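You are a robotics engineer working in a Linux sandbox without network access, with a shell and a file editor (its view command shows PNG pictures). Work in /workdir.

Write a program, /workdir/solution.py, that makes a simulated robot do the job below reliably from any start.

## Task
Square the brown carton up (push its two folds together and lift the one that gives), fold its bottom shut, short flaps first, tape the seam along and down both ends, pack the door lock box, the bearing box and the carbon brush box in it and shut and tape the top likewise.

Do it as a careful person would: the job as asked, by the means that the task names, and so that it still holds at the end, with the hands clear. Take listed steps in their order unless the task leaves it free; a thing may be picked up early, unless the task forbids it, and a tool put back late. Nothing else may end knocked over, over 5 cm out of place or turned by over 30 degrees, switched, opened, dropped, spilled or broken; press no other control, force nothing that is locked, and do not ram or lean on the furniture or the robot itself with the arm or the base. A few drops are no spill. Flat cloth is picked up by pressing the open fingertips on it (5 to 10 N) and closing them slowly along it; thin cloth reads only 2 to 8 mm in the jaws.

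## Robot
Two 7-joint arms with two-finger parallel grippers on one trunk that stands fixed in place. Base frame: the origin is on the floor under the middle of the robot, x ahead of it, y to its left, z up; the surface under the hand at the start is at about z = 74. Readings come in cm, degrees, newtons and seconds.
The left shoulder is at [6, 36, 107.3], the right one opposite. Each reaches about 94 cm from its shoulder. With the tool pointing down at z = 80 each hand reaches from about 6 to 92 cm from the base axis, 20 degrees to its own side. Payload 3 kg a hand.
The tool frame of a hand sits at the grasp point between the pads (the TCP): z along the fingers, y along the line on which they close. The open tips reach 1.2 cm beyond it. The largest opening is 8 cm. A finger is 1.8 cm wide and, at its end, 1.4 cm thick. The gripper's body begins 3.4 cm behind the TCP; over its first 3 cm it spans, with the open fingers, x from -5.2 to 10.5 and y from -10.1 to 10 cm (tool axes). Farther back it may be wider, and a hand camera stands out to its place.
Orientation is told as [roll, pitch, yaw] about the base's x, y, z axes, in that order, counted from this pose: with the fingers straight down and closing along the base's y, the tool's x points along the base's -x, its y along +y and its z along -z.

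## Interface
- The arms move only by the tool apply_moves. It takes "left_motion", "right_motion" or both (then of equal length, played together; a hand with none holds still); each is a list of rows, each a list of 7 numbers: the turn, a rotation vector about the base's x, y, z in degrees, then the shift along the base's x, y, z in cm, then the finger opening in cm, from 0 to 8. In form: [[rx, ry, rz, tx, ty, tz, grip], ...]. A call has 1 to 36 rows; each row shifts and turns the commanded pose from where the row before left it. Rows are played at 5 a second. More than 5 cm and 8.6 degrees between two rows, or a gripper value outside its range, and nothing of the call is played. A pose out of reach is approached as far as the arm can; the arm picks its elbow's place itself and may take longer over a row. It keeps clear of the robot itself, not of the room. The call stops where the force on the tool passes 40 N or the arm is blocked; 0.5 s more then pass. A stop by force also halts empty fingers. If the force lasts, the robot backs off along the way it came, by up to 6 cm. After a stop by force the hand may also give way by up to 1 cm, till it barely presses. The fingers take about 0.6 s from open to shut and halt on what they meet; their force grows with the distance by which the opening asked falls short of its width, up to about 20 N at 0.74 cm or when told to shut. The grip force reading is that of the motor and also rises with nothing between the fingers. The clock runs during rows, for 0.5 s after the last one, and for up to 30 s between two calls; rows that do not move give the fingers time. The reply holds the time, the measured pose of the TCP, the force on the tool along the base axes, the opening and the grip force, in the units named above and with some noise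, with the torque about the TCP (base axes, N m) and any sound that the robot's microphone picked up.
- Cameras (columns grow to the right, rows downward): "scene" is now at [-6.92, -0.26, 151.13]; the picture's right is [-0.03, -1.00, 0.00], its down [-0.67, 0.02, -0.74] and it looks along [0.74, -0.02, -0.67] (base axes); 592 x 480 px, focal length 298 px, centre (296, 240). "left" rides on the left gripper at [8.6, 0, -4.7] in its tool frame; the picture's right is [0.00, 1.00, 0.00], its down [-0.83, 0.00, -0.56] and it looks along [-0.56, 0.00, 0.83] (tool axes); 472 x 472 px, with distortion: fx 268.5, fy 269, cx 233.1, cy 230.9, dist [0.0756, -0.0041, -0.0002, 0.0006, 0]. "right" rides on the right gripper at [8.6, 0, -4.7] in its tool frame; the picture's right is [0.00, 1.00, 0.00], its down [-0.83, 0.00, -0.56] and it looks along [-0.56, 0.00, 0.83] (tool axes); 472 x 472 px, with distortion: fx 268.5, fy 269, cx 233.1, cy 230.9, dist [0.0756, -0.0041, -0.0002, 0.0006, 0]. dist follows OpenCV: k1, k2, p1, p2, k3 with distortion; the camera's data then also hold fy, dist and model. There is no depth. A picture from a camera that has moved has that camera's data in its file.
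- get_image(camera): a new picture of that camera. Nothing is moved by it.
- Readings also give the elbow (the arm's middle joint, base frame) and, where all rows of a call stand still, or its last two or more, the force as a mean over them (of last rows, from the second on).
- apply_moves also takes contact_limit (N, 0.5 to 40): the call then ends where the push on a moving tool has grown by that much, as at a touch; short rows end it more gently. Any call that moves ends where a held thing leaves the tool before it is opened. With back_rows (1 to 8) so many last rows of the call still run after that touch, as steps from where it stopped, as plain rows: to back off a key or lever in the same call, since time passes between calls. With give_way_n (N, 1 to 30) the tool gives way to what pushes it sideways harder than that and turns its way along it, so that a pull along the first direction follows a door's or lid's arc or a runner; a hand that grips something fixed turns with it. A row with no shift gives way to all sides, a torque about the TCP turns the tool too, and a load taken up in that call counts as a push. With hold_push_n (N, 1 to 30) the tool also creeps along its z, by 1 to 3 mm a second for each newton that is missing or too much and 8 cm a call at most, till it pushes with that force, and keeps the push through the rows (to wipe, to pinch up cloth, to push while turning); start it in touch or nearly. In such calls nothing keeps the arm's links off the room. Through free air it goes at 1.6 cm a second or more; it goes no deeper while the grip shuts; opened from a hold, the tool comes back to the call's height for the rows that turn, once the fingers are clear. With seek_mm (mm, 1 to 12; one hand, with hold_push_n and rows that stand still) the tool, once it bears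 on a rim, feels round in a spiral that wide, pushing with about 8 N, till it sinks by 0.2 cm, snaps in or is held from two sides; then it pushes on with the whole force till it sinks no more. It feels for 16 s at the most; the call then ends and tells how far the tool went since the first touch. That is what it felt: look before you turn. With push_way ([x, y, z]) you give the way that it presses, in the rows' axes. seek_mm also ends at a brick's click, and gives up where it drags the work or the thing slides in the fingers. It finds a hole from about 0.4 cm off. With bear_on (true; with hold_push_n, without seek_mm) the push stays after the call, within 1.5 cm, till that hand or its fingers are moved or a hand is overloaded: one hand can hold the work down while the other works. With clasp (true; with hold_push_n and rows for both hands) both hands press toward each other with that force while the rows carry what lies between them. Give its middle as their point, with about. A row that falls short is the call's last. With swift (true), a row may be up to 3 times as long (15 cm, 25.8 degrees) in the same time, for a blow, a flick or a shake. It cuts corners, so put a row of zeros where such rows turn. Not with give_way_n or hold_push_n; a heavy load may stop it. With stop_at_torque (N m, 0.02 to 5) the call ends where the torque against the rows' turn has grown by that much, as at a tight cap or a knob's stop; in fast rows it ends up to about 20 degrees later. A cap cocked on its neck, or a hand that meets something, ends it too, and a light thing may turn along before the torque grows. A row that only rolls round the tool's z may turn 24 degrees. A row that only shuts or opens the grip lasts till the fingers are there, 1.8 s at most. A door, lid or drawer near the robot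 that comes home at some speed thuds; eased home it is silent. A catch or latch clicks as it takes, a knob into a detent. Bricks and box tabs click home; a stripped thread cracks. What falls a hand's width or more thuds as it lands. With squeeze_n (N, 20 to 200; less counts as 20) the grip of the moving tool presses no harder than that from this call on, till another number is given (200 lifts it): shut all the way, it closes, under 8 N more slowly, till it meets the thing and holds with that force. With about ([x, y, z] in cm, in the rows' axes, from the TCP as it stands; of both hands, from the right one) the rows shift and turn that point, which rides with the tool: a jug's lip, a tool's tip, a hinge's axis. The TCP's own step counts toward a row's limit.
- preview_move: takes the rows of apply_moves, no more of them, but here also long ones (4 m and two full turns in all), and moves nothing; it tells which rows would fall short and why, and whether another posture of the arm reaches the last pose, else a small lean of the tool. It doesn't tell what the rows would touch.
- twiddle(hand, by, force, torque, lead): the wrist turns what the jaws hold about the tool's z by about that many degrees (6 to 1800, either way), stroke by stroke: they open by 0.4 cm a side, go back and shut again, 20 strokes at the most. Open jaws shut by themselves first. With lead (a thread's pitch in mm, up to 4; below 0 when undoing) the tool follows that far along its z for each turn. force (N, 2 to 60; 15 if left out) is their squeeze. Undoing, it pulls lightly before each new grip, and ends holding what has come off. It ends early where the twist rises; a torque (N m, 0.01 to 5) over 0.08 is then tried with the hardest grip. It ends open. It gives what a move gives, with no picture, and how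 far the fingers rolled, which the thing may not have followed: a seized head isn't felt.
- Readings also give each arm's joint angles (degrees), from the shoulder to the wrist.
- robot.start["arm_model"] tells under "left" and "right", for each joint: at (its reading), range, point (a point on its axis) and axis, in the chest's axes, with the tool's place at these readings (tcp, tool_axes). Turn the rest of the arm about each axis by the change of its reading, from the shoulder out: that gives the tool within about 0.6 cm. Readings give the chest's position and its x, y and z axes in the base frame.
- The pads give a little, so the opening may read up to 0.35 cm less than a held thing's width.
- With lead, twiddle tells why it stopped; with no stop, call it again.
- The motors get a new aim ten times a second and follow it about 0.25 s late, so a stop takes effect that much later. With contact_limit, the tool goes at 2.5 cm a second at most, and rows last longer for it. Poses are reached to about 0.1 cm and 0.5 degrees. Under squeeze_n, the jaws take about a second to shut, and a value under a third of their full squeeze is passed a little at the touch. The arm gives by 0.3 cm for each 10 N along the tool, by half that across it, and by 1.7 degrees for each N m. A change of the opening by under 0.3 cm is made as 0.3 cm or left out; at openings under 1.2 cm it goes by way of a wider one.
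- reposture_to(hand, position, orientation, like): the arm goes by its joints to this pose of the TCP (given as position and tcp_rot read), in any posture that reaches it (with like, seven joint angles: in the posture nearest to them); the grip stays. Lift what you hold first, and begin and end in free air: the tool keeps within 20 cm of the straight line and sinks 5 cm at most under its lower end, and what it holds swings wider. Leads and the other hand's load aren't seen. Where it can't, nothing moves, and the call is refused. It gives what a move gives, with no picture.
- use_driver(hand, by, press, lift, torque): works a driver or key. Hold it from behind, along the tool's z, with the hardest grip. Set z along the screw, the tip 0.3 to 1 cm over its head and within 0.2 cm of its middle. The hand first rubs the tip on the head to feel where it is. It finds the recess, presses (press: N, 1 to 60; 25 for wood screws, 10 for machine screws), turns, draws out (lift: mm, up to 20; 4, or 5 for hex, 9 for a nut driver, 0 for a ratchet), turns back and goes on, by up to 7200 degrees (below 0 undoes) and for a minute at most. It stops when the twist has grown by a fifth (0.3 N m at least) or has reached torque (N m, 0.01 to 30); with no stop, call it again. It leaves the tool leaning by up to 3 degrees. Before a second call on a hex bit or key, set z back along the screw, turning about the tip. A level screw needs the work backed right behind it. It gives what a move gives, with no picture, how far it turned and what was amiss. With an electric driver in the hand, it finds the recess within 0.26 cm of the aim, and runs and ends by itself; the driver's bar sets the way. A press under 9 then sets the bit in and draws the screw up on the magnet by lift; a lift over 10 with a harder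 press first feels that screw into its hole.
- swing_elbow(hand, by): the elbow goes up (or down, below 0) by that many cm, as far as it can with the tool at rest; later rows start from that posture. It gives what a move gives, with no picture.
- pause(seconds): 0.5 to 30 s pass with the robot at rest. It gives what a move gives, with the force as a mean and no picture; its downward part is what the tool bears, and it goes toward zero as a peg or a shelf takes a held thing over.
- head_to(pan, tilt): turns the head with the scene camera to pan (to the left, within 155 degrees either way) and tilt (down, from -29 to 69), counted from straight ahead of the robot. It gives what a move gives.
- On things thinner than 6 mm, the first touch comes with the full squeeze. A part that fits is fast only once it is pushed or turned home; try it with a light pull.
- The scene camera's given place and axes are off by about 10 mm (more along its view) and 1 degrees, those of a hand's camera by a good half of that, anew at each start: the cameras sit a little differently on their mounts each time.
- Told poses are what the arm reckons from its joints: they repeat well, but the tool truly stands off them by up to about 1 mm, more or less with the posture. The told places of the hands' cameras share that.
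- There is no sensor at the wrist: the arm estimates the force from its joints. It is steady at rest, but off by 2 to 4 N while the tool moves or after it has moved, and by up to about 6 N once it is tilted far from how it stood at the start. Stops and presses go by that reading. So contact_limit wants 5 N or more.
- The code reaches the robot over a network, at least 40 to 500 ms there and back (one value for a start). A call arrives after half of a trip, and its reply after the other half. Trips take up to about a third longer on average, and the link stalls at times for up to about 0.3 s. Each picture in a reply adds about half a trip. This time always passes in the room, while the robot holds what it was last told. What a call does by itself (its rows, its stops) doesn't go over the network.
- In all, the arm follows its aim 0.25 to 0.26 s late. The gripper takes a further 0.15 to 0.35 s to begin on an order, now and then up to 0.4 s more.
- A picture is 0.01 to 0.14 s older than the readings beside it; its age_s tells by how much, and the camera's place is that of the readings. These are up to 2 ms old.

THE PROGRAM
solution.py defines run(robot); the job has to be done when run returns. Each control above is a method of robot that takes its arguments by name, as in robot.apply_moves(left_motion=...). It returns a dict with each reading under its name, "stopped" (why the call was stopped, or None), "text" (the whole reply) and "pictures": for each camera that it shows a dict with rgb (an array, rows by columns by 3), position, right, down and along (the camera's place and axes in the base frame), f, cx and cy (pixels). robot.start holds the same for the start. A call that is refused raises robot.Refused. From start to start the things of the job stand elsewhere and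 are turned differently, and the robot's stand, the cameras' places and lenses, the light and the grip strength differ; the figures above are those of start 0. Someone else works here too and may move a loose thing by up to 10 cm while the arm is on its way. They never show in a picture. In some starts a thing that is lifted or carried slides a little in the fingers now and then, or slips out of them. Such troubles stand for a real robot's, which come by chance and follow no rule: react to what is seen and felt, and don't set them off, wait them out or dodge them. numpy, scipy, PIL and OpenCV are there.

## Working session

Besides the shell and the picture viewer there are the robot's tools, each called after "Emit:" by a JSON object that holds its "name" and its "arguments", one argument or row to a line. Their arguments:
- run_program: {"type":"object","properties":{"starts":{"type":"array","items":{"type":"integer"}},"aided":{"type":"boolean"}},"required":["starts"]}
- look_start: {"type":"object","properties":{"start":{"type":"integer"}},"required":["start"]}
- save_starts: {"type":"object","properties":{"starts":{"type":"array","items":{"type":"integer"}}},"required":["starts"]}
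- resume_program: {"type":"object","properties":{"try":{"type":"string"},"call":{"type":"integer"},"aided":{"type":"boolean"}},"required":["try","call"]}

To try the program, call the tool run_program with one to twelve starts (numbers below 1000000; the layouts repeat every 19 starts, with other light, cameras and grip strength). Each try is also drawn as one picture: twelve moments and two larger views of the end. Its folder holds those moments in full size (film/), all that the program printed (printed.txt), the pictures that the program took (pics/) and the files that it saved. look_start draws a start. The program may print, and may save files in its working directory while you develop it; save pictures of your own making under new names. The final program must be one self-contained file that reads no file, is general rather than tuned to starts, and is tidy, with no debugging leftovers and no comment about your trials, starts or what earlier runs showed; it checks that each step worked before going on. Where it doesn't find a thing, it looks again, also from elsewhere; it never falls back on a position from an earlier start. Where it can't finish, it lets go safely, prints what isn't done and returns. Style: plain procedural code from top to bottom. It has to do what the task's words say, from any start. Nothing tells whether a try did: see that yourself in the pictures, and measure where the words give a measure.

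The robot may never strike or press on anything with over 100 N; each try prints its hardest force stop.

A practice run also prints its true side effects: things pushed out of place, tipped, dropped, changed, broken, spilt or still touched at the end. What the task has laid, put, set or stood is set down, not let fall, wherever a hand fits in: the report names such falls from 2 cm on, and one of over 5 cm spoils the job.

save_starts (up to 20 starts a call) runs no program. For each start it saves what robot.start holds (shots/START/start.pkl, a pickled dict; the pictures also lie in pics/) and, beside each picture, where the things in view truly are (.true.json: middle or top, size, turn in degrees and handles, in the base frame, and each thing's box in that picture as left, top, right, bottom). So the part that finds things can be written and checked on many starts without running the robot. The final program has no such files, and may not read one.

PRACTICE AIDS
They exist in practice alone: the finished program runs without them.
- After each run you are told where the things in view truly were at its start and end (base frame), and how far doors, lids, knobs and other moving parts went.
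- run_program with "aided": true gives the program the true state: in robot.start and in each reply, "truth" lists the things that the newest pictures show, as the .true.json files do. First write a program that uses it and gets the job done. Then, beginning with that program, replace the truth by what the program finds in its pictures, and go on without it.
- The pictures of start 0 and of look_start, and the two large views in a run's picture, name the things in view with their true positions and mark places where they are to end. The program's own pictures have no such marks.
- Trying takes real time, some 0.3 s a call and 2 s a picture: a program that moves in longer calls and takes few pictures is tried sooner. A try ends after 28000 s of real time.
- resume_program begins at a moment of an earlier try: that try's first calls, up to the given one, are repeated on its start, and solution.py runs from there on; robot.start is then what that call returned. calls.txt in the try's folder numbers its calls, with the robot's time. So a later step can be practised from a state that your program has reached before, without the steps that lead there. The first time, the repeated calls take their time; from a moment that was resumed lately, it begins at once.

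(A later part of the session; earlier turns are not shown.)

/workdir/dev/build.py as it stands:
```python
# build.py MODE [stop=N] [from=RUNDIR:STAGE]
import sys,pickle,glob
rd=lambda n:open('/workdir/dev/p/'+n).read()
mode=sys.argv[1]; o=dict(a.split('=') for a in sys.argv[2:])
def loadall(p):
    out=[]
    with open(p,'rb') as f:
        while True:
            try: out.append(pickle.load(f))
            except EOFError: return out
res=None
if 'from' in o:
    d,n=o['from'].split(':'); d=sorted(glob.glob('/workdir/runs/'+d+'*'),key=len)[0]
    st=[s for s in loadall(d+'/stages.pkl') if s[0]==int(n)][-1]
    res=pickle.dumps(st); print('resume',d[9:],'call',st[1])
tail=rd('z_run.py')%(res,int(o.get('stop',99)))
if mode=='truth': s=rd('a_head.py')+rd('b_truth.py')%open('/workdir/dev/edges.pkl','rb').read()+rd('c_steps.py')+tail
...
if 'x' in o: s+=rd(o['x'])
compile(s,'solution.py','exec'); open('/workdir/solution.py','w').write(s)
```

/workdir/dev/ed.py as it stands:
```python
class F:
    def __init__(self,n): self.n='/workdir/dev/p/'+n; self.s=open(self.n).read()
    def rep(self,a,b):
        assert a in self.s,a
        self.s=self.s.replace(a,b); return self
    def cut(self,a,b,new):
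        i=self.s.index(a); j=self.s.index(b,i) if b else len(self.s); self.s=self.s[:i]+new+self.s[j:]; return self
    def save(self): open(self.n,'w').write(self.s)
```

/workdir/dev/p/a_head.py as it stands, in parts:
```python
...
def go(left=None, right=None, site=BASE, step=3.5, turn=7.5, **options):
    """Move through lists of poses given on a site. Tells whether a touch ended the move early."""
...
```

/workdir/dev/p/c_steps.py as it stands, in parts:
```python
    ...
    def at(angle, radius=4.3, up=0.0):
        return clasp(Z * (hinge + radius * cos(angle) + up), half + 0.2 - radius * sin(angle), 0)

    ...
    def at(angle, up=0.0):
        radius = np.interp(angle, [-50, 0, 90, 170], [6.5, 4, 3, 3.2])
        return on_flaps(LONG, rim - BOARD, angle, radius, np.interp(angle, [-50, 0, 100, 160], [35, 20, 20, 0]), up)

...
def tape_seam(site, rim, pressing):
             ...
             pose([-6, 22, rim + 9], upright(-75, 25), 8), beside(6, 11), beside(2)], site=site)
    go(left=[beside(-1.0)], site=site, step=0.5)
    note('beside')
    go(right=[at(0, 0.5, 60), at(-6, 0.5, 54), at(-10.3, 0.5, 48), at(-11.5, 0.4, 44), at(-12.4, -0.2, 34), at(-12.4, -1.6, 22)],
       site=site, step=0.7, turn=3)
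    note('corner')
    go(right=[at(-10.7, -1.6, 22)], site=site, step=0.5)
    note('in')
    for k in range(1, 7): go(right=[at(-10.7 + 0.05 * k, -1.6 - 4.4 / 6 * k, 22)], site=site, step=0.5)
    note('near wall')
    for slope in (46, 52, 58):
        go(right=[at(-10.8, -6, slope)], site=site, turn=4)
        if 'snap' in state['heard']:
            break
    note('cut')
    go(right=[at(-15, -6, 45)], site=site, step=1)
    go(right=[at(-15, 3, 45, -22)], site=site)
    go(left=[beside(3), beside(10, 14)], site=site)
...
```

View /tmp/m.png

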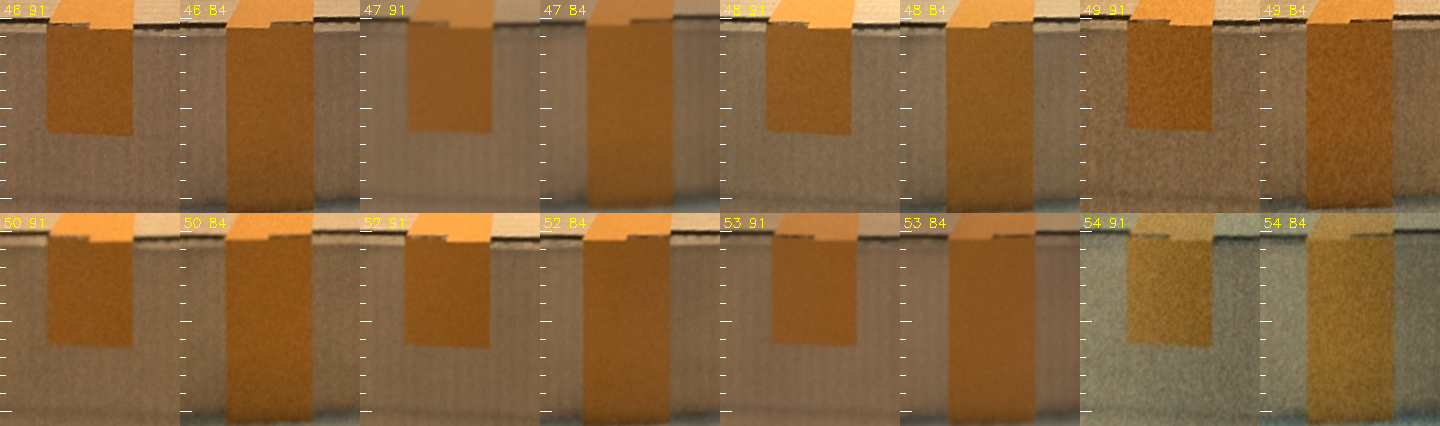

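```bash
cd /workdir/runs; for d in 041_*; do for st in 5 10; do awk "/^# $st /,/^tape/" $d/debug.txt | grep -B1 -A2 '^far wall' | grep '^      c' | sed -E 's/.*\| r \[([^]]*)\] F(\[[^]]*\]) w([0-9.]+) /\2 \3 /; s/stopped.*//' | head -2 | tr '\n' '|'; awk "/^# $st /,/^tape/" $d/debug.txt | grep '^touch' | cut -c1-10 | tr '\n' ' '; done; echo; done
cd ../dev; python - <<'E'
from ed import F
f=F('c_steps.py')
f.rep("    for k in range(1, 7): go(right=[at(-10.7 + 0.05 * k, -1.6 - 4.4 / 6 * k, 22)], site=site, step=0.5)\n","    go(right=[at(-10.4, -6, 22)], site=site, step=0.5)\n").save()
s=open('build.py').read()
s=s.replace("else: s=rd('a_head.py')+rd('v1.py')+rd('v2.py')+rd('c_steps.py')","""else:
    import re
    s=rd('a_head.py')+rd('v1.py')+rd('v2.py')+rd('c_steps.py')
    s=''.join(l for l in s.splitlines(True) if not re.match(r"\\s*(note\\(|print\\('(touch'|tape'|  seat|   elbow))",l))""")
open('build.py','w').write(s)
E
python build.py final; grep -n "print(\|note(" ../solution.py; wc ../solution.py
```

```text
[5, -3, -7] 2.21 rip |[-2, -3, -7] 2.18 rip |touch 0.80 [6, -2, -9] 2.21 rip |[-1, -2, -8] 2.18 rip |touch 0.78 
[3, -1, -2] 2.25 rip |[-2, -2, -4] 2.2 rip |touch 0.90 [2, 0, -3] 2.27 rip |[-1, -2, -1] 2.2 rip |touch 0.93 
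[8, -3, -7] 2.24 rip |[0, -2, -4] 2.21 rip |touch 1.18 [6, -2, -6] 2.24 rip |[-1, -3, -5] 2.21 rip |touch 1.18 
[6, 5, -5] 2.21 rip |[0, 4, -5] 2.18 rip, rip |touch 1.06 [6, 7, -6] 2.23 rip |[2, 4, -6] 2.18 rip |touch 0.90 
[3, 2, -2] 2.21 rip |[-1, 2, -2] 2.18 rip |touch 1.02 [2, 2, -4] 2.21 rip |[-5, 1, -5] 2.18 snap, rip, rip |touch 1.09 
[6, 0, -3] 2.24 rip |[0, 0, -4] 2.21 rip |touch 1.24 [5, -1, -3] 2.24 rip |[0, -2, -3] 2.21 snap, rip, rip |touch 1.21 
[8, 0, -8] 2.24 rip |[0, 1, -6] 2.18 rip |touch 1.23 [7, 3, -7] 2.24 rip |[1, 1, -6] 2.18 rip |touch 1.14 
[11, 0, -5] 2.21 rip |[5, 1, -4] 2.18 rip, rip |touch 1.09 [10, 0, -5] 2.21 rip, snap, rip |[5, 1, -4] 2.18 rip |touch 1.03 
128:def footprint(site, size):
249:            print(trouble)
626:        print('the %s slid in the fingers' % name)
629:        print('the %s slipped from the fingers' % name)
690:    goal = max(goals, key=lambda goal: min([2.0] + [gap_to(footprint((goal[0], site[1]), size), *other)
724:    print('the %s slipped from the fingers' % name)
731:    corners = footprint(site, size)
744:                corners = footprint(site, size)
1098:            print(trouble)
1114:            print(trouble)
1133:            print(trouble)
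1149:            print(trouble)
1210:            print('Stopped: %s. Not done: %s.' % (trouble, ', '.join(name for name, _, _ in STEPS[number:])))
 1213  7101 55436 ../solution.py
```

```bash
cd /workdir; ls; ls dev dev/p; wc -l solution.py dev/p/*.py; cat dev/build.py
```

```text
dev
pics
runs
shots
solution.py
start0
dev:
base0.py
build.py
cam.py
dg.py
ed.py
edges.pkl
edges.py
kin.py
lay.py
lg.py
mont.py
mounts.pkl
p
p_ctx2
rect.py
s1.py
short.txt
t1.py
t10.py
t11.py
t12.py
t13.py
t2.py
t3.py
t4.py
t5.py
t6.py
t7.py
t8.py
t9.py
tapes.py
true_mounts.pkl
vt.py
wall.py

dev/p:
a_head.py
b_truth.py
c_steps.py
d_check.py
v1.py
v1_sift.py
v2.py
x1.py
z_run.py
  1213 solution.py
   263 dev/p/a_head.py
   116 dev/p/b_truth.py
   618 dev/p/c_steps.py
    44 dev/p/d_check.py
   213 dev/p/v1.py
   233 dev/p/v1_sift.py
   141 dev/p/v2.py
    43 dev/p/x1.py
    40 dev/p/z_run.py
  2924 total
# build.py MODE [stop=N] [from=RUNDIR:STAGE]
import sys,pickle,glob
rd=lambda n:open('/workdir/dev/p/'+n).read()
mode=sys.argv[1]; o=dict(a.split('=') for a in sys.argv[2:])
def loadall(p):
    out=[]
    with open(p,'rb') as f:
        while True:
            try: out.append(pickle.load(f))
            except EOFError: return out
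res=None
if 'from' in o:
    d,n=o['from'].split(':'); d=sorted(glob.glob('/workdir/runs/'+d+'*'),key=len)[0]
    st=[s for s in loadall(d+'/stages.pkl') if s[0]==int(n)][-1]
    res=pickle.dumps(st); print('resume',d[9:],'call',st[1])
tail=rd('z_run.py')%(res,int(o.get('stop',99)))
if mode=='truth': s=rd('a_head.py')+rd('b_truth.py')%open('/workdir/dev/edges.pkl','rb').read()+rd('c_steps.py')+tail
elif mode=='check': s=rd('a_head.py')+rd('v1.py')+rd('v2.py')+rd('c_steps.py')+rd('d_check.py')+tail
else:
    import re
    s=rd('a_head.py')+rd('v1.py')+rd('v2.py')+rd('c_steps.py')
    s=''.join(l for l in s.splitlines(True) if not re.match(r"\s*(note\(|print\('(touch'|tape'|  seat|   elbow))",l))
if 'x' in o: s+=rd(o['x'])
compile(s,'solution.py','exec'); open('/workdir/solution.py','w').write(s)
```

```bash
cd /workdir; cat dev/p/a_head.py
```

```text
"""Square up a flat carton, tape its bottom, pack three boxes in it and tape its top.

Lengths are in cm and angles in degrees. A pose is (position, rotation matrix, finger opening).
A site is (position on the floor, yaw): a frame with x away from the robot and y to its left.
"""
import cv2
import numpy as np
from scipy.ndimage import map_coordinates
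from scipy.optimize import least_squares
from scipy.spatial.transform import Rotation

X, Y, Z = np.eye(3)
BASE = (np.zeros(3), 0.0)
SIDE = {'left': 1, 'right': -1}
TABLE = 74.0
SAFE = 108.0                                # tool height that clears the carton with its flaps up
REACH = 78.5                                # level distance from a shoulder for an upright tool
CAMERA = np.array([8.6, 0.0, -4.7])         # hand camera in the tool frame
FINGER_ROW = 305                            # picture row below which the fingers hide things

LONG, SHORT = 10.15, 7.2                    # from the carton's middle to its end and side walls
BOARD, WALL, FLAP = 0.35, 10.1, 7.1         # board thickness, wall height, flap length
BOTTOM_RIM, TOP_RIM = 91.2, 84.25           # height of the long flaps' hinges, bottom up and top up
FLARE = -50.0                               # lean of the top flaps once they are bent out of the way
ALONG, ACROSS = np.eye(3), np.array([Y, -X, Z]).T   # the carton with its length along x and along y
BOXES = {'door lock box': (9.2, 5.2, 4.0), 'bearing box': (5.2, 5.2, 2.0), 'carbon brush box': (7.5, 4.0, 2.6)}
HUB = (7.15, 2.7, 79.2)                     # top of the tape roll's hub on the gun's site
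ROLLER = np.array([-17.9, -3.5, -1.0])      # the held gun's roller in the tool frame
GUN_LEAN = 12.0                             # lean of the hand at which the gun's handle rests against it

# Each thing's tint against the table's, and how far it may stray sideways from that.
COLOURS = {'carton': ((0.165, 0.18), 0.4), 'tape gun': ((0.9, -0.02), 0.22), 'door lock box': ((-0.25, -0.42), 0.45),
           'bearing box': ((0.14, 0.85), 0.17), 'carbon brush box': ((0.7, -0.02), 0.22)}

state = {}


class Trouble(Exception):
    """A step did not work."""


class Slipped(Trouble):
    """A held thing left the fingers."""


# ---------------------------------------------------------------- geometry

def cos(angle):
    return np.cos(np.radians(angle))


def sin(angle):
    return np.sin(np.radians(angle))


def unit(vector):
    return np.asarray(vector, float) / np.linalg.norm(vector)


def turn_about(axis, angle):
    return Rotation.from_rotvec(unit(axis) * angle, degrees=True).as_matrix()


def rotz(angle):
    return np.array([[cos(angle), -sin(angle), 0], [sin(angle), cos(angle), 0], [0, 0, 1]])


def wrap(angle, period=360):
    return (angle + period / 2) % period - period / 2


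def axes(z, x):
    """Tool rotation with the fingers along z and the camera's side toward x."""
    z = unit(z)
    x = unit(x - z * (np.asarray(x) @ z))
    return np.column_stack([x, np.cross(z, x), z])


def upright(yaw=0.0, lean=0.0):
    """Fingers down, the camera's side at the back, leaning forward by lean."""
    return rotz(yaw) @ axes([sin(lean), 0, -cos(lean)], -X)


def pose(point, rotation, opening, part=(0, 0, 0)):
    """The pose that brings a part of the tool to a point."""
    return np.asarray(point, float) - rotation @ np.asarray(part, float), rotation, opening


def raised(target, by):
    return target[0] + Z * by, target[1], target[2]


def opened(target, opening):
    return target[0], target[1], opening


def site_at(x, y, yaw):
    return np.array([x, y, 0.0]), float(yaw)


def point_on(site, point):
    return site[0] + np.asarray(point, float) @ rotz(site[1]).T


def pose_on(site, target):
    return point_on(site, target[0]), rotz(site[1]) @ target[1], target[2]


def between(site, goal, share):
    return site[0] + (goal[0] - site[0]) * share, site[1] + (goal[1] - site[1]) * share


def apart(site, other):
    return np.linalg.norm((site[0] - other[0])[:2])


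def stretch(hand, point):
    """Level distance of a point from a hand's shoulder."""
    return np.hypot(point[0] - 6, point[1] - 36 * SIDE[hand])


def gap_to(points, site, size):
    """Least level distance of points from a rectangle, below 0 inside it."""
    over = np.abs((np.atleast_2d(points) - site[0]) @ rotz(site[1]))[:, :2] - np.array(size[:2]) / 2
    return (np.linalg.norm(np.maximum(over, 0), axis=1) + np.minimum(over.max(axis=1), 0)).min()


def footprint(site, size):
    steps = np.linspace(-0.5, 0.5, 5)
    return point_on(site, [[a * size[0], b * size[1], 0] for a in steps for b in steps])


# ---------------------------------------------------------------- moving

def measured(hand):
    reply = state['reply']
    rotation = Rotation.from_euler('xyz', reply[hand + '_tcp_rot'], degrees=True).as_matrix() @ upright()
    return np.array(reply[hand + '_position'], float), rotation, state[hand][2]


def push(hand):
    return np.array(state['reply'][hand + '_wrist_force'], float)


def width(hand):
    return state['reply'][hand + '_gripper_width']


def wait(seconds):
    state['reply'] = state['robot'].pause(seconds=seconds)


def go(left=None, right=None, site=BASE, step=3.5, turn=7.5, **options):
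    """Move through lists of poses given on a site. Tells whether a touch ended the move early."""
    paths = {hand: [state[hand]] + [pose_on(site, p) for p in path]
             for hand, path in (('left', left), ('right', right)) if path}
    rows = {hand: [] for hand in paths}
    for i in range(1, len(left or right) + 1):
        legs = {hand: (Rotation.from_matrix(path[i][1] @ path[i - 1][1].T).as_rotvec(degrees=True),
                       path[i][0] - path[i - 1][0], path[i][2]) for hand, path in paths.items()}
        count = max(1, *(int(np.ceil(max(np.linalg.norm(spin) / turn, np.linalg.norm(shift) / step) - 1e-6))
                         for spin, shift, _ in legs.values()))
        for hand, (spin, shift, opening) in legs.items():
            rows[hand] += [[*map(float, spin / count), *map(float, shift / count), float(opening)]] * count
    stopped, state['heard'] = None, ''
    for first in range(0, max(map(len, rows.values())), 36):
        motions = {hand + '_motion': hand_rows[first:first + 36] for hand, hand_rows in rows.items()}
        state['reply'] = state['robot'].apply_moves(**motions, **options)
        state['heard'] += str(state['reply'].get('heard') or '')
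        stopped = state['reply']['stopped']
        if stopped:
            break
    missed = 0
    for hand, path in paths.items():
        state[hand] = path[-1]
        missed = max(missed, np.linalg.norm(measured(hand)[0] - path[-1][0]))
    if stopped or missed > 2.5 or 'hold_push_n' in options:
        for hand in SIDE if stopped else paths:
            state[hand] = measured(hand)
    if stopped and 'left the tool' in stopped:
        raise Slipped(stopped)
    if stopped and 'as much as was asked' not in stopped:
        raise Trouble(stopped)
    if not stopped and missed > 2.5 and 'hold_push_n' not in options:
        raise Trouble('a hand fell %.0f cm short of its aim' % missed)
    return bool(stopped)


def go_both(pairs, site, **options):
    return go([pair[0] for pair in pairs], [pair[1] for pair in pairs], site, **options)


def travel(left=None, right=None, site=BASE, height=SAFE):
    """Bring hands that are in free air to poses: up to a clear height, across and down."""
    paths = {}
    for hand, target in (('left', left), ('right', right)):
        if target:
            start = state[hand] = measured(hand)
            target = pose_on(site, target)
            paths[hand] = [raised(start, max(0, height - start[0][2])),
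                           raised(target, max(0, height - target[0][2])), target]
    go(**paths, step=4.5)


def elbows_up(*hands):
    """Keep the arms in the posture that leaves their wrists the most room."""
    for hand in hands:
        joints = state['reply'][hand + '_joint angles']
        if abs(joints[2]) > 60:
            try:
                state['reply'] = state['robot'].reposture_to(
                    hand=hand, position=list(state['reply'][hand + '_position']), orientation=list(state['reply'][hand + '_tcp_rot']),
                    like=[wrap(joints[0] + joints[2]), -10, 0, 120, 0, 60, joints[6]])
            except state['robot'].Refused:
                state['reply'] = state['robot'].swing_elbow(hand=hand, by=25)
            print('   elbow', hand, joints, state['reply'][hand + '_joint angles'], state['reply'][hand + '_elbow'], state['reply']['time'])
            state[hand] = measured(hand)


def rest_pose(hand):
    return pose([44, 40 * SIDE[hand] - 5, SAFE], upright(), 8)


def grip(hand, opening):
    go(**{hand: [opened(state[hand], opening)] * 3})


def set_down(hand, target):
    """Lower a held thing until it bears on something or the hand is at a pose, and let it go."""
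    go(**{hand: [target]}, step=0.4, contact_limit=8 if hand == 'left' else 12)
    let_go(hand)


def let_go(hand, rise=12):
    free = opened(state[hand], min(8, max(5, width(hand) + 1.8)))
    go(**{hand: [free] * 4 + [raised(free, rise)]}, step=2.5)


def back_off():
    """After a trouble: set down what is held and draw both hands back and up."""
    for hand in SIDE:
        try:
            point, rotation, opening = state[hand] = measured(hand)
            if opening == 0 and width(hand) > 0.15:
                set_down(hand, raised(state[hand], TABLE + 1.7 - point[2] if width(hand) > 1.5 else 0))
            elif point[2] < SAFE - 8:
                clear = pose(point - 4 * rotation[:, 2] + Z, rotation, opening)
                go(**{hand: [clear, raised(clear, 8)]}, step=2)
        except Trouble as trouble:
            print(trouble)


def gaze(target, heading, distance, lean=0.0, opening=8):
    """The pose from which a hand's camera has a target clear of the fingers in its picture."""
    rotation = upright(heading, lean)
    return pose(target, rotation, opening, CAMERA + distance * np.array([-sin(24), 0, cos(24)]))


def gaze_from_shoulder(hand, target, distance, aside):
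    """A gaze turned aside from the line from the shoulder, leaning forward as much as the reach asks."""
    heading = aside + np.degrees(np.arctan2(target[1] - 36 * SIDE[hand], target[0] - 6))
    views = [gaze(target, heading, distance, lean) for lean in range(0, 41, 5)]
    return next((view for view in views if stretch(hand, view[0] - 22 * view[1][:, 2]) < REACH - 6), views[-1])
```

```bash
cd /workdir; cat dev/p/c_steps.py
```

```text
# ---------------------------------------------------------------- the boxes

def lift(hand, name, held):
    """Lift a gripped thing a little and tell whether it still sits as it was gripped. If not, it is let go."""
    state['as gripped'] = held_pixels(hand, name)
    try:
        go(**{hand: [raised(held, 4.5)]}, step=1)
        if not has_slid(hand, name):
            return True
        print('the %s slid in the fingers' % name)
        set_down(hand, held)
    except Slipped:
        print('the %s slipped from the fingers' % name)
        let_go(hand)
    return False


def box_grips(box, obstacles):
    """Upright grips on a box, the best first."""
    site, size = box
    grips = []
    for quarter in range(4):
        length, across = (size[0], size[1]) if quarter % 2 == 0 else (size[1], size[0])
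        yaw = wrap(site[1] + 90 * quarter)
        if across > 6 or not -125 <= yaw <= 85:
            continue
        for shift in (0, -0.2 * length, 0.2 * length):
            for opening in (min(8, across + 2.6), across + 1.2):
                point = point_on((site[0], yaw), [shift, 0, max(TABLE + 1.7, TABLE + size[2] - 1.2)])
                fingers = point_on((point, yaw), [[x, side * (opening / 2 + y), 0]
                                                  for x in (-0.9, 0.9) for y in (0, 1, 2) for side in (-1, 1)])
                room = min([1.0] + [gap_to(fingers, *other) for other in obstacles])
                cost = abs(yaw + 20) / 400 + abs(shift) / 8 - opening / 6 - room
                if stretch('left', point) <= REACH:
                    grips.append((cost, pose(point, upright(yaw), opening)))
    return [target for _, target in sorted(grips, key=lambda pair: pair[0])]


def end_grips(box, obstacles):
    """Leaning grips on one end of a long box; once the tool is upright, the other end hangs low."""
    site, size = box
    grips = []
    for opening in (size[1] + 2.4, size[1] + 1.4):
        for yaw in (wrap(site[1]), wrap(site[1] + 180)):
            point = point_on((site[0], yaw), [size[0] / 2 - 1.6, 0, TABLE + size[2] - 0.6])
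            rotation = upright(yaw, -22)
            fingers = point_on((point, yaw), [[x, side * (opening / 2 + y), 0] for x in (-1, 2) for y in (0, 2) for side in (-1, 1)])
            clear = all(gap_to(fingers, *other) > 0.2 for other in obstacles)
            if size[0] > 9 and clear and -135 <= yaw <= 90 and stretch('left', point - 22 * rotation[:, 2]) <= REACH - 2:
                grips.append(pose(point, rotation, opening))
    return grips


def others(name):
    return [thing for other, thing in state['on table'].items() if other != name]


def slide(hand, press, site, goal):
    """Press the fingertips on a light thing at a pose on its site and slide it to another site."""
    go(**{hand: [raised(press, 1.0)]}, site=site, step=2)
    go(**{hand: [raised(press, -0.6)]}, site=site, step=0.2, contact_limit=6)
    press = raised(press, state[hand][0][2] - press[0][2])
    go(**{hand: [pose_on(between(site, goal, share), press) for share in np.linspace(0, 1, 9)]},
       step=1.2, turn=3, hold_push_n=7)
    go(**{hand: [raised(state[hand], 5)]}, step=2)


def draw_box_near(name):
    site, size = state['on table'][name]
    heading = np.degrees(np.arctan2(site[0][1] - 36, site[0][0] - 6))
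    start = (site[0], heading)
    far = max(2, stretch('left', site[0]) - (REACH - 3))
    goals = [(site[0] - rotz(heading + aside) @ X * far / cos(aside), heading) for aside in (0, -25, 25, -45, 45)]
    goal = max(goals, key=lambda goal: min([2.0] + [gap_to(footprint((goal[0], site[1]), size), *other)
                                                    for other in others(name)]))
    press = pose([0, 0, TABLE + size[2]], upright(0, 30), 1.0, (0.9, 0, 1.2))
    travel(left=raised(press, 5), site=start, height=90)
    slide('left', press, start, goal)
    state['on table'][name] = ((goal[0], site[1]), size)


def take_box(name, *kinds):
    """Take a box by the first kind of grip that it offers, and lift it a little. Gives the grip."""
    for _ in range(10):
        site, size = find_box(name)
        grips = [target for grips_of in kinds for target in grips_of((site, size), others(name))]
        if not grips:
            draw_box_near(name)
            continue
        target = grips[0]
        travel(left=raised(target, 8), height=88)
        if not still_at('left', name, box_shape(size), site):
            continue
        go(left=[raised(target, 3)])
        if go(left=[target], step=0.5, contact_limit=12):
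            go(left=[raised(target, 8)])
            continue
        grip('left', 0)
        if min(abs(width('left') - side) for side in size[:2]) > 0.7:
            go(left=[target] * 3 + [raised(target, 8)])
        elif lift('left', name, opened(target, 0)):
            return opened(target, 0)
    raise Trouble('the %s could not be gripped' % name)


def lost_box(name):
    """It is to be looked for under the hand."""
    print('the %s slipped from the fingers' % name)
    site, size = state['on table'][name]
    state['on table'][name] = (site_at(*state['left'][0][:2], site[1]), size)
    let_go('left')


def out_of_the_way(site, size):
    corners = footprint(site, size)
    local = (corners - state['spot'][0]) @ rotz(state['spot'][1])
    return local[:, 1].min() >= 29 or local[:, 0].min() >= 23


def parking_site(name):
    """A free place near the table's front edge, beside the room that the hands need at the carton."""
    size = state['on table'][name][1]
    best = None
    for x in np.arange(-8, 24, 1.0):
        for y in np.arange(31, 48, 1.0):
            for yaw in (0, 90):
                site = (point_on(state['spot'], [x, y, 0]), state['spot'][1] + yaw)
                corners = footprint(site, size)
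                if stretch('left', site[0]) > REACH - 2 or not out_of_the_way(site, size) or not on_table(corners, 1.5):
                    continue
                room = min([4.2] + [gap_to(corners, *other) for other in others(name)])
                cost = x + 0.2 * y + yaw / 90 - 20 * room
                if room > 0.8 and (best is None or cost < best[0]):
                    best = cost, site
    if best is None:
        raise Trouble('there is no room to put the %s aside' % name)
    return best[1]


def put_aside(name):
    for _ in range(4):
        goal = parking_site(name)
        held = take_box(name, box_grips)
        site, size = state['on table'][name]
        yaw = np.degrees(np.arctan2(-held[1][1, 0], -held[1][0, 0]))
        swing = min((goal[1] - site[1] + 180 * k for k in range(-2, 3)), key=lambda swing: abs(yaw + swing + 30))
        local = (held[0] - site[0], held[1], 0)
        way = [pose_on(between((site[0], 0), (goal[0], swing), share), local) for share in np.linspace(0, 1, 4)]
        try:
            go(left=[raised(point, 4.7) for point in way], step=3)
            if width('left') < 1:
                raise Slipped()
            set_down('left', raised(way[-1], -0.1))
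            state['on table'][name] = (goal, size)
            return
        except Slipped:
            lost_box(name)
    raise Trouble('the %s could not be put aside' % name)


def make_room():
    names = sorted(BOXES, key=lambda name: -state['on table'][name][0][0][1])
    names.sort(key=lambda name: stretch('left', state['on table'][name][0][0]) > REACH - 0.5)
    for name in names:
        if not out_of_the_way(*state['on table'][name]):
            put_aside(name)
    travel(left=rest_pose('left'), height=95)


def lower_into_carton(name, held):
    """Set the held box on the pile in the middle, or beside it where the pile would get too high."""
    site, size = state['on table'][name]
    by_its_end, hanging = held[1][2, 2] > -0.99, held[0][2] - TABLE
    ahead = 2.4 if by_its_end else 0.9 - (held[0] - site[0]) @ held[1][:, 0]
    for aside, lowest in ((0, 80.35 if by_its_end else 80.45), (5.4, 81.2), (-5.4, 81.2)):
        target = pose([ahead, aside, lowest], upright(), 0)
        travel(left=raised(target, 3.5 + hanging), site=state['carton'], height=94 + hanging)
        if width('left') < 1:
            raise Slipped()
        go(left=[target], site=state['carton'], step=0.3, contact_limit=8)
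        if by_its_end or state['left'][0][2] - hanging + size[2] < TOP_RIM:
            break
    let_go('left', 96.5 - state['left'][0][2])


def pack(name):
    for _ in range(4):
        held = take_box(name, end_grips, box_grips)
        try:
            lower_into_carton(name, held)
        except Slipped:
            lost_box(name)
            travel(left=pose([1, 0, 96.5], upright(), 8), site=state['carton'], height=97)
        if box_is_packed(name, state['carton']):
            del state['on table'][name]
            return
    raise Trouble('the %s is not in the carton' % name)


# ---------------------------------------------------------------- squaring the carton up

def bring_flat_carton():
    """Slide the flat carton to the working spot. Its site lies under the middle of its lower wall."""
    middle = np.array([0, -7.0, 0])
    for _ in range(6):
        flat = find_flat()
        if np.abs(flat[0] - state['spot'][0]).max() < 2 and abs(flat[1] - state['spot'][1]) < 7:
            return flat
        start = (point_on(flat, middle), flat[1])
        goal = (point_on(state['spot'], middle), state['spot'][1])
        press = pose([-1, 0, TABLE + 1.0], upright(), 8, (0, 0, 1.2))
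        travel(right=raised(press, 5), site=start, height=95)
        slide('right', press, start, goal)
        state['carton'] = state['spot']
    raise Trouble('the flat carton could not be brought into reach')


def open_flat_carton(flat):
    # Squeeze the two folds together; the right one gives and is led up along its arc.
    rotation = axes([0, -sin(4), -cos(4)], Y)

    def squeeze(inward, fold, height):
        return (pose([0, 10 - inward, TABLE + 0.3], rotation, 0, (-0.9, 0, 1.2)),
                pose([0, -fold + inward, TABLE + height], rotation, 0, (0.9, 0, 1.2)))

    def arc(angle, inward):
        return squeeze(inward, 10 + 14 * cos(angle), 14 * sin(angle) - 0.3)

    wide = squeeze(-1.5, 24, 0.2)
    travel(raised(wide[0], 6), raised(wide[1], 6), flat, height=95)
    if not still_at('left', 'carton', flat_shape(), flat, 0.2):
        raise Trouble('the flat carton has moved')
    go_both([wide], flat, step=1.2)
    go_both([squeeze(0, 24, 0.2)], flat, step=0.4)
    go_both([squeeze(0.2 * i, 24, 0.2 + 0.15 * i) for i in range(1, 9) for _ in range(2)], flat)
    note('squeezed')
    go_both([arc(*step) for step in ((10, 0.9), (15, 0.6), (20, 0.45), (30, 0.35), (40, 0.3), (50, 0.3))], flat, step=0.5)
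    note('lifted')
    go(right=[arc(angle, 0)[1] for angle in (40, 30, 20)] + [squeeze(0, 26, 4)[1]], site=flat, step=1)
    go_both([squeeze(-2, 24, 4), (raised(squeeze(-3, 24, 4)[0], 14), raised(squeeze(-3, 24, 4)[1], 10))], flat)
    note('released')

    # With the left hand as a stop, the right one rolls the walls on and past square, since they spring back.
    def stop(y, height=0.3):
        return pose([0, y, TABLE + height], axes([0, -cos(40), -sin(40)], Z), 0, (-0.9, 0, 1.2))

    def roll(angle, lift, back=0.0):
        fold = 10 + 14 * cos(angle) + BOARD * sin(angle)
        point = [0, -fold + 5.4 - back, TABLE + 0.7 + 14 * sin(angle) + lift]
        return pose(point, axes([0, sin(20), -cos(20)], -X), 4.5, (0, 2.25, 1.2))

    go([pose_on(BASE, (raised(stop(13), 14)[0], upright(), 0)), stop(13, 10)],
       [raised(roll(20, 0, 3), 10), raised(roll(20, 0, 3), 6)], flat)
    go([stop(12.3), stop(10.8)], [roll(20, 0.4, 2.5), roll(20, 0.2, 1.2)], flat, step=1)
    go(right=[roll(20, 0.2)] + [roll(angle, np.interp(angle, [60, 70, 80], [0.1, -0.1, -0.5])) for angle in range(30, 81, 10)]
       + [roll(83, -1.4)], site=flat, step=0.7)
    note('80')
    go(left=[stop(14, 3), stop(22, 22)], site=flat)
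    note('alone')
    go(right=[roll(90, -1.4), roll(100, -1.3)], site=flat, step=0.7)
    note('100')
    go(right=[roll(110, -1.0), roll(120, -0.7), roll(128, -0.5), roll(134, -0.5)], site=flat, step=0.7)
    note('over')
    go(right=[roll(angle, -0.3) for angle in (130, 120, 110, 100, 90)] + [roll(90, 3, 1.5), roll(90, 8, 3)], site=flat, step=0.9)


# ---------------------------------------------------------------- turning the carton

def clasp(point, half, roll):
    """Both hands on the walls that face sideways, that far from a point and rolled about the line between them."""
    up = turn_about(Y, roll) @ Z
    return [pose(point + side * half * Y, axes(-side * cos(25) * Y - sin(25) * up, up), 6, (0.9, 0, 1.2))
            for side in (1, -1)]


def tip_over(site, half, point, roll, ahead, beyond, height):
    """Take the carton between both hands at a point and tip it away from the robot by a quarter turn.

    It is set down that far ahead of the working spot, with the hands that far beyond its middle and at that height.
    """
    point, half = np.array(point, float), half + BOARD / 2
    goal = (point_on(state['spot'], X * (ahead + beyond)), state['spot'][1])
    tight = half - 0.5
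    travel(*clasp(point + Z * 10, half + 3.5, roll), site)
    go_both([clasp(point, half + 2.5, roll), clasp(point, half + 0.8, roll)], site, step=2.5)
    go_both([clasp(point, tight, roll)], site, step=0.3)
    note('clasped')
    go_both([clasp(point * [1, 1, 0] + Z * 92, tight, roll)], site, step=1.5)
    go_both([[pose_on(between(site, goal, share), hand) for hand in clasp(point * [1 - share, 1, 0] + Z * 92, tight, roll + 90 * share)]
             for share in np.linspace(0, 1, 19)[1:]], BASE, turn=5.5)
    state['carton'] = (point_on(state['spot'], X * ahead), state['spot'][1])
    go_both([clasp(Z * (height + 1), tight, roll + 90)], goal, step=1.5)
    go_both([clasp(Z * height, tight, roll + 90), clasp(Z * height, half + 0.8, roll + 90)], goal, step=0.4)
    go_both([clasp(Z * height, half + 2.5, roll + 90), clasp(Z * (height + 10), half + 3.5, roll + 90),
             clasp(Z * SAFE - X * 5, half + 7, -45)], goal)


def spin(site, half, rim, flare, spot):
    """Pinch the near flap and turn the carton on the table until that flap is on the right."""
    def pinch(opening, back=0.0, angle=0.4 * flare):
        along = turn_about(Y, 0.4 * flare) @ Z
        point = -X * half + Z * rim + turn_about(Y, angle) @ Z * 5.5
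        return pose(point + along * back, axes(-along, -Y), opening)

    goal = (spot[0], spot[1] + 90)
    travel(rest_pose('left'), pose_on(site, pinch(5, 7, flare)))
    go(right=[pinch(5, 0, flare), pinch(5)], site=site, step=1.5)
    grip('right', 0)
    if width('right') < 0.1:
        go(right=[pinch(5)] * 3 + [pinch(5, 7)], site=site)
        raise Trouble('the flap was not caught')
    go(right=[raised(pose_on(between(site, goal, share), pinch(0)), 0.1) for share in np.linspace(0, 1, 19)[1:]], turn=5)
    go(right=[pinch(5)] * 3 + [pinch(5, 7)], site=goal)
    state['carton'] = spot


# ---------------------------------------------------------------- the flaps

def on_flaps(half, hinge, angle, radius, lean, up=0.0, gap=0.9):
    """Each hand with its inner finger at the flap on its side, which leans inward by angle."""
    poses = []
    for side in (1, -1):
        out = Y * side
        along, face = Z * cos(angle) - out * sin(angle), out * cos(angle) + Z * sin(angle)
        point = out * half + Z * (hinge + up) + along * radius + face * gap
        poses.append(pose(point, axes(-Z * cos(lean) - out * sin(lean), -X), 8, (0, -side * 4.7, 0.5)))
    return poses


def raise_flaps(site, half, hinge):
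    """Reach under the two flared flaps at the sides and bend them in until they spring back to upright."""
    def at(angle, radius=4.3, up=0.0):
        return clasp(Z * (hinge + radius * cos(angle) + up), half + 0.2 - radius * sin(angle), 0)

    travel(*at(-85, 9, 10), site)
    go_both([at(-85, 9), at(-75, 6)], site, step=2)
    go_both([at(angle) for angle in range(-65, 46, 10)], site, step=1)
    note('raised')
    go_both([at(20), at(-10), at(-40, 6), at(-40, 6, 10)], site, step=1.5)


def fold_short_flaps(site, rim):
    """Fold them far into the carton, so that they spring back to level."""
    def at(angle, up=0.0):
        radius = np.interp(angle, [-50, 0, 90, 170], [6.5, 4, 3, 3.2])
        return on_flaps(LONG, rim - BOARD, angle, radius, np.interp(angle, [-50, 0, 100, 160], [35, 20, 20, 0]), up)

    travel(*at(-30, 8), site)
    go_both([at(-30)], site, step=2)
    go_both([at(angle) for angle in range(-20, 171, 10)], site, step=1)
    note('short in')
    go_both([at(angle) for angle in range(160, 70, -10)] + [at(60, 12)], site, step=1.5)


def fold_long_flaps(site, rim):
    """Crease them level; they spring back half way."""
    def at(angle, up=0.0):
        return on_flaps(SHORT, rim, angle, np.interp(angle, [-50, 0, 90], [6.5, 5, 3.5]), 35, up)

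    travel(*at(-30, 9), site)
    go_both([at(-30)], site, step=2)
    go_both([at(angle) for angle in [*range(-20, 81, 10), 88]], site, step=1)
    note('long in')
    go_both([at(60), at(30), at(0), at(0, 10)], site, step=1.5)


def bend_flaps_out(site, half, hinge):
    def at(angle, up=0.0, gap=-0.9):
        return on_flaps(half, hinge, angle, 4.8, 20, up, gap)

    travel(*at(12, 9, -1.2), site)
    go_both([at(12, 0, -1.2)], site, step=2)
    go_both([at(angle) for angle in range(0, -101, -10)], site, step=1.2)
    go_both([at(-80), at(-60), at(-40), at(-25), at(-25, 9)], site, step=1.5)


def straddle(rim, height):
    """The left hand over the near end of the seam, one fingertip on each long flap."""
    return pose([-6.5, 0, rim + 0.2 + height], upright(0, 40), 7, (0.9, 0, 1.2))


# ---------------------------------------------------------------- the tape

def gun_grip(gun, back=0.0):
    """The grip on the gun's handle, that far behind the roll."""
    return pose_on(gun, pose([-back, 0, TABLE + 1.9], upright(0, GUN_LEAN - 1), 5))


def grip_gun(target):
    go(right=[raised(target, 3)])
    if not go(right=[target], step=0.5, contact_limit=12):
        grip('right', 0)
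        wait(0.5)
        if 1.8 < width('right') < 2.7:
            return True
    let_go('right')
    return False


def drag_gun(gun, goal):
    """Slide the gun over the table by the end of its handle."""
    travel(right=raised(gun_grip(gun, 9), 9), height=90)
    if grip_gun(gun_grip(gun, 9)):
        go(right=[opened(gun_grip(between(gun, goal, share), 9), 0) for share in (0.25, 0.5, 0.75, 1)], step=0.8, turn=3)
        let_go('right')
        state['gun'] = goal


def take_gun():
    """Grip the gun just behind its roll and lift it a little. Gives the grip."""
    for _ in range(8):
        gun = find_gun()
        target = gun_grip(gun)
        wrist = target[0] - 22 * target[1][:, 2]
        far = stretch('right', wrist) - (REACH - 1)
        if far > 0:
            state.setdefault('gun home', gun)
            drag_gun(gun, (gun[0] - unit([wrist[0] - 6, wrist[1] + 36, 0]) * (far + 2), gun[1]))
            continue
        travel(right=raised(target, 9), height=92)
        if still_at('right', 'tape gun', gun_shape(), gun) and grip_gun(target):
            state.setdefault('gun home', gun)
            if lift('right', 'tape gun', opened(target, 0)):
                return opened(target, 0)
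    raise Trouble('the tape gun could not be gripped')


def return_gun():
    for _ in range(3):
        gun, home = find_gun(), state['gun home']
        if apart(gun, home) < 2 and abs(gun[1] - home[1]) < 10:
            return
        drag_gun(gun, home)
    raise Trouble('the tape gun is not back in its place')


def tape_seam(site, rim, pressing):
    """Lay one strip up the far end, along the seam and down the near end, and cut it."""
    def at(x, z, slope, y=0.0):
        point, rotation, _ = pose([x, y, rim + 0.2 + z], axes(Y, [-cos(slope), 0, sin(slope)]), 0, roller)
        return point, rotation @ upright().T @ upright(0, GUN_LEAN), 0

    def beside(height, y=5.8):
        return pose([-1, y, rim + 0.2 + height], axes([0, -cos(42), -sin(42)], Y), 8, (0.9, 0, 1.2))

    roller = ROLLER.copy()
    go(left=[pressing], step=0.6)
    go(right=[at(6, 6, 60, -25)], site=site)
    go(right=[at(12, 4, 78, -12), at(12.7, 3.5, 78)], site=site, step=3)
    if has_slid('right', 'tape gun'):
        raise Trouble('the tape gun slid in the fingers')
    go(right=[at(12.7, -5.3, 80)], site=site, step=2.5)
    for depth in (10.2, 9.6, 9.0):
        go(right=[at(depth, -5.3, 80)], site=site, step=0.6)
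        if 'rip' in state['heard']:
            break
    else:
        raise Trouble('the tape did not stick')
    note('far wall')
    go(right=[at(depth - 0.3, -1.2, 80), at(10.3, 0.3, 79), at(10.3, 2.4, 78), at(9.8, 2.4, 78)], site=site, step=0.5, turn=2)
    go(right=[at(9.8, -1.5, 78)], site=site, step=0.15, contact_limit=7)
    above = state['right'][0][2] - at(9.8, 0, 78)[0][2]
    print('touch', above)
    roller[0] -= above - 0.95
    go(left=[pressing], step=0.6)
    go(right=[at(9.8, 0.5, 78), at(7, 0.5, 70), at(3, 0.5, 65)], site=site, step=0.5, turn=2)
    note('third')

    go(left=[straddle(rim, 2), pose([-14, 4, rim + 4], upright(0, 32), 7), pose([-15, 17, rim + 7], upright(-20, 12), 8),
             pose([-6, 22, rim + 9], upright(-75, 25), 8), beside(6, 11), beside(2)], site=site)
    go(left=[beside(-1.0)], site=site, step=0.5)
    note('beside')
    go(right=[at(0, 0.5, 60), at(-6, 0.5, 54), at(-10.3, 0.5, 48), at(-11.5, 0.4, 44), at(-12.4, -0.2, 34), at(-12.4, -1.6, 22)],
       site=site, step=0.7, turn=3)
    note('corner')
    go(right=[at(-10.7, -1.6, 22)], site=site, step=0.5)
    note('in')
    go(right=[at(-10.4, -6, 22)], site=site, step=0.5)
    note('near wall')
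    for slope in (46, 52, 58):
        go(right=[at(-10.8, -6, slope)], site=site, turn=4)
        if 'snap' in state['heard']:
            break
    note('cut')
    go(right=[at(-15, -6, 45)], site=site, step=1)
    go(right=[at(-15, 3, 45, -22)], site=site)
    go(left=[beside(3), beside(10, 14)], site=site)


def hold_shut(rim):
    """Press both long flaps level with the left hand. Gives the carton's site."""
    for _ in range(4):
        site = state['carton']
        travel(left=straddle(rim, 9), site=site)
        go(left=[straddle(rim, -1.0)], site=site, step=0.6)
        try:
            find_carton((rim, 90, 90, ALONG), hands=['right'], least=0.5)
            if apart(state['carton'], site) < 1:
                return state['carton']
        except Trouble as trouble:
            print(trouble)
        go(left=[straddle(rim, 9)], site=site)
        find_carton((rim, 88, 38, ALONG), (rim, 90, 90, ALONG))
    raise Trouble('the flaps could not be held shut')


def tape_shut(rim):
    for _ in range(3):
        site = hold_shut(rim)
        pressing = state['left']
        held = take_gun()
        drawn_back = pose([60, held[0][1], 100], held[1], 0)
        try:
            go(right=[raised(held, 12), drawn_back])
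            tape_seam(site, rim, pressing)
        except Trouble as trouble:
            print(trouble)
            point, rotation, _ = raised(state['right'], 10)
            go(right=[(point, rotation, 0), (point - 22 * Y, rotation, 0)], step=2)
            go(left=[raised(state['left'], 10)])
        go(right=[drawn_back, raised(held, 10), raised(held, 4.5)], step=3)
        set_down('right', held)
        if tape_holds(rim):
            return
    raise Trouble('the tape does not hold')


# ---------------------------------------------------------------- the job

def reshape(form, action, *arguments):
    """Work on the carton until it is seen to have a new form."""
    for _ in range(3):
        try:
            action(state['carton'], *arguments)
        except Trouble as trouble:
            print(trouble)
            back_off()
        if find_carton(form, state['form']) is form:
            return
    raise Trouble('the carton does not take the shape that it should')


def square_up():
    for _ in range(4):
        flat = bring_flat_carton()
        try:
            open_flat_carton(flat)
            find_carton((BOTTOM_RIM, 0, 0, turn_about(Y, -90) @ ACROSS))
            del state['on table']['carton']
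            return
        except Trouble as trouble:
            print(trouble)
            back_off()
    raise Trouble('the carton could not be squared up')


def stand_up():
    reshape((BOTTOM_RIM, 0, 0, ACROSS), tip_over, LONG, [0, 0, 84], -50, 0, 2.6, 86.15)


def fold_shut(rim, flare):
    if flare:
        reshape((rim, 8, flare, ACROSS), raise_flaps, LONG, rim - BOARD)
    reshape((rim, 88, flare, ACROSS), fold_short_flaps, rim)
    reshape((rim, 88, flare, ALONG), spin, SHORT, rim, flare, state['spot'])
    if flare:
        reshape((rim, 88, 0, ALONG), raise_flaps, SHORT, rim)
    reshape((rim, 88, 38, ALONG), fold_long_flaps, rim)


def turn_over():
    reshape((TOP_RIM, 0, 0, turn_about(Y, -90)), tip_over, SHORT, [0, 0, 86.1], -60, 2, 0, 84.3)
    reshape((TOP_RIM, 0, 0, ALONG), tip_over, SHORT, [-1, 0, 85.6], -70, 0, 1.3, 80.3)


def open_out():
    near = X * (state['edge'] + 9 - state['spot'][0][0])
    spots = [(state['spot'][0] + shift, 0.0) for shift in [*np.linspace(0 * X, near, 4), *np.linspace(near + Y, near + 6 * Y, 6)]]
    spot = next((spot for spot in spots if stretch('left', spot[0] + 2.4 * X) <= REACH), spots[-1])
    reshape((TOP_RIM, 0, FLARE, ALONG), bend_flaps_out, SHORT, TOP_RIM)
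    reshape((TOP_RIM, 0, FLARE, ACROSS), spin, LONG, TOP_RIM - BOARD, 0, spot)
    reshape((TOP_RIM, FLARE, FLARE, ACROSS), bend_flaps_out, LONG, TOP_RIM - BOARD)


def pack_boxes():
    travel(right=rest_pose('right'))
    for name in BOXES:
        pack(name)
    find_carton(state['form'])


STEPS = (('look over the table', survey, ()),
         ('make room', make_room, ()),
         ('square the carton up', square_up, ()),
         ('stand it bottom up', stand_up, ()),
         ('fold the bottom shut', fold_shut, (BOTTOM_RIM, 0)),
         ('tape the bottom', tape_shut, (BOTTOM_RIM,)),
         ('turn the carton over', turn_over, ()),
         ('bend the top flaps out', open_out, ()),
         ('pack the boxes', pack_boxes, ()),
         ('fold the top shut', fold_shut, (TOP_RIM, FLARE)),
         ('tape the top', tape_shut, (TOP_RIM,)),
         ('put the gun back', return_gun, ()))


def run(robot):
    state.update(robot=robot, reply=robot.start, left=(None, None, 8), right=(None, None, 8))
    state.update(left=measured('left'), right=measured('right'))
    for number, (_, step, arguments) in enumerate(STEPS):
        try:
            step(*arguments)
        except (Trouble, robot.Refused) as trouble:
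            print('Stopped: %s. Not done: %s.' % (trouble, ', '.join(name for name, _, _ in STEPS[number:])))
            back_off()
            return
    travel(rest_pose('left'), rest_pose('right'))
```

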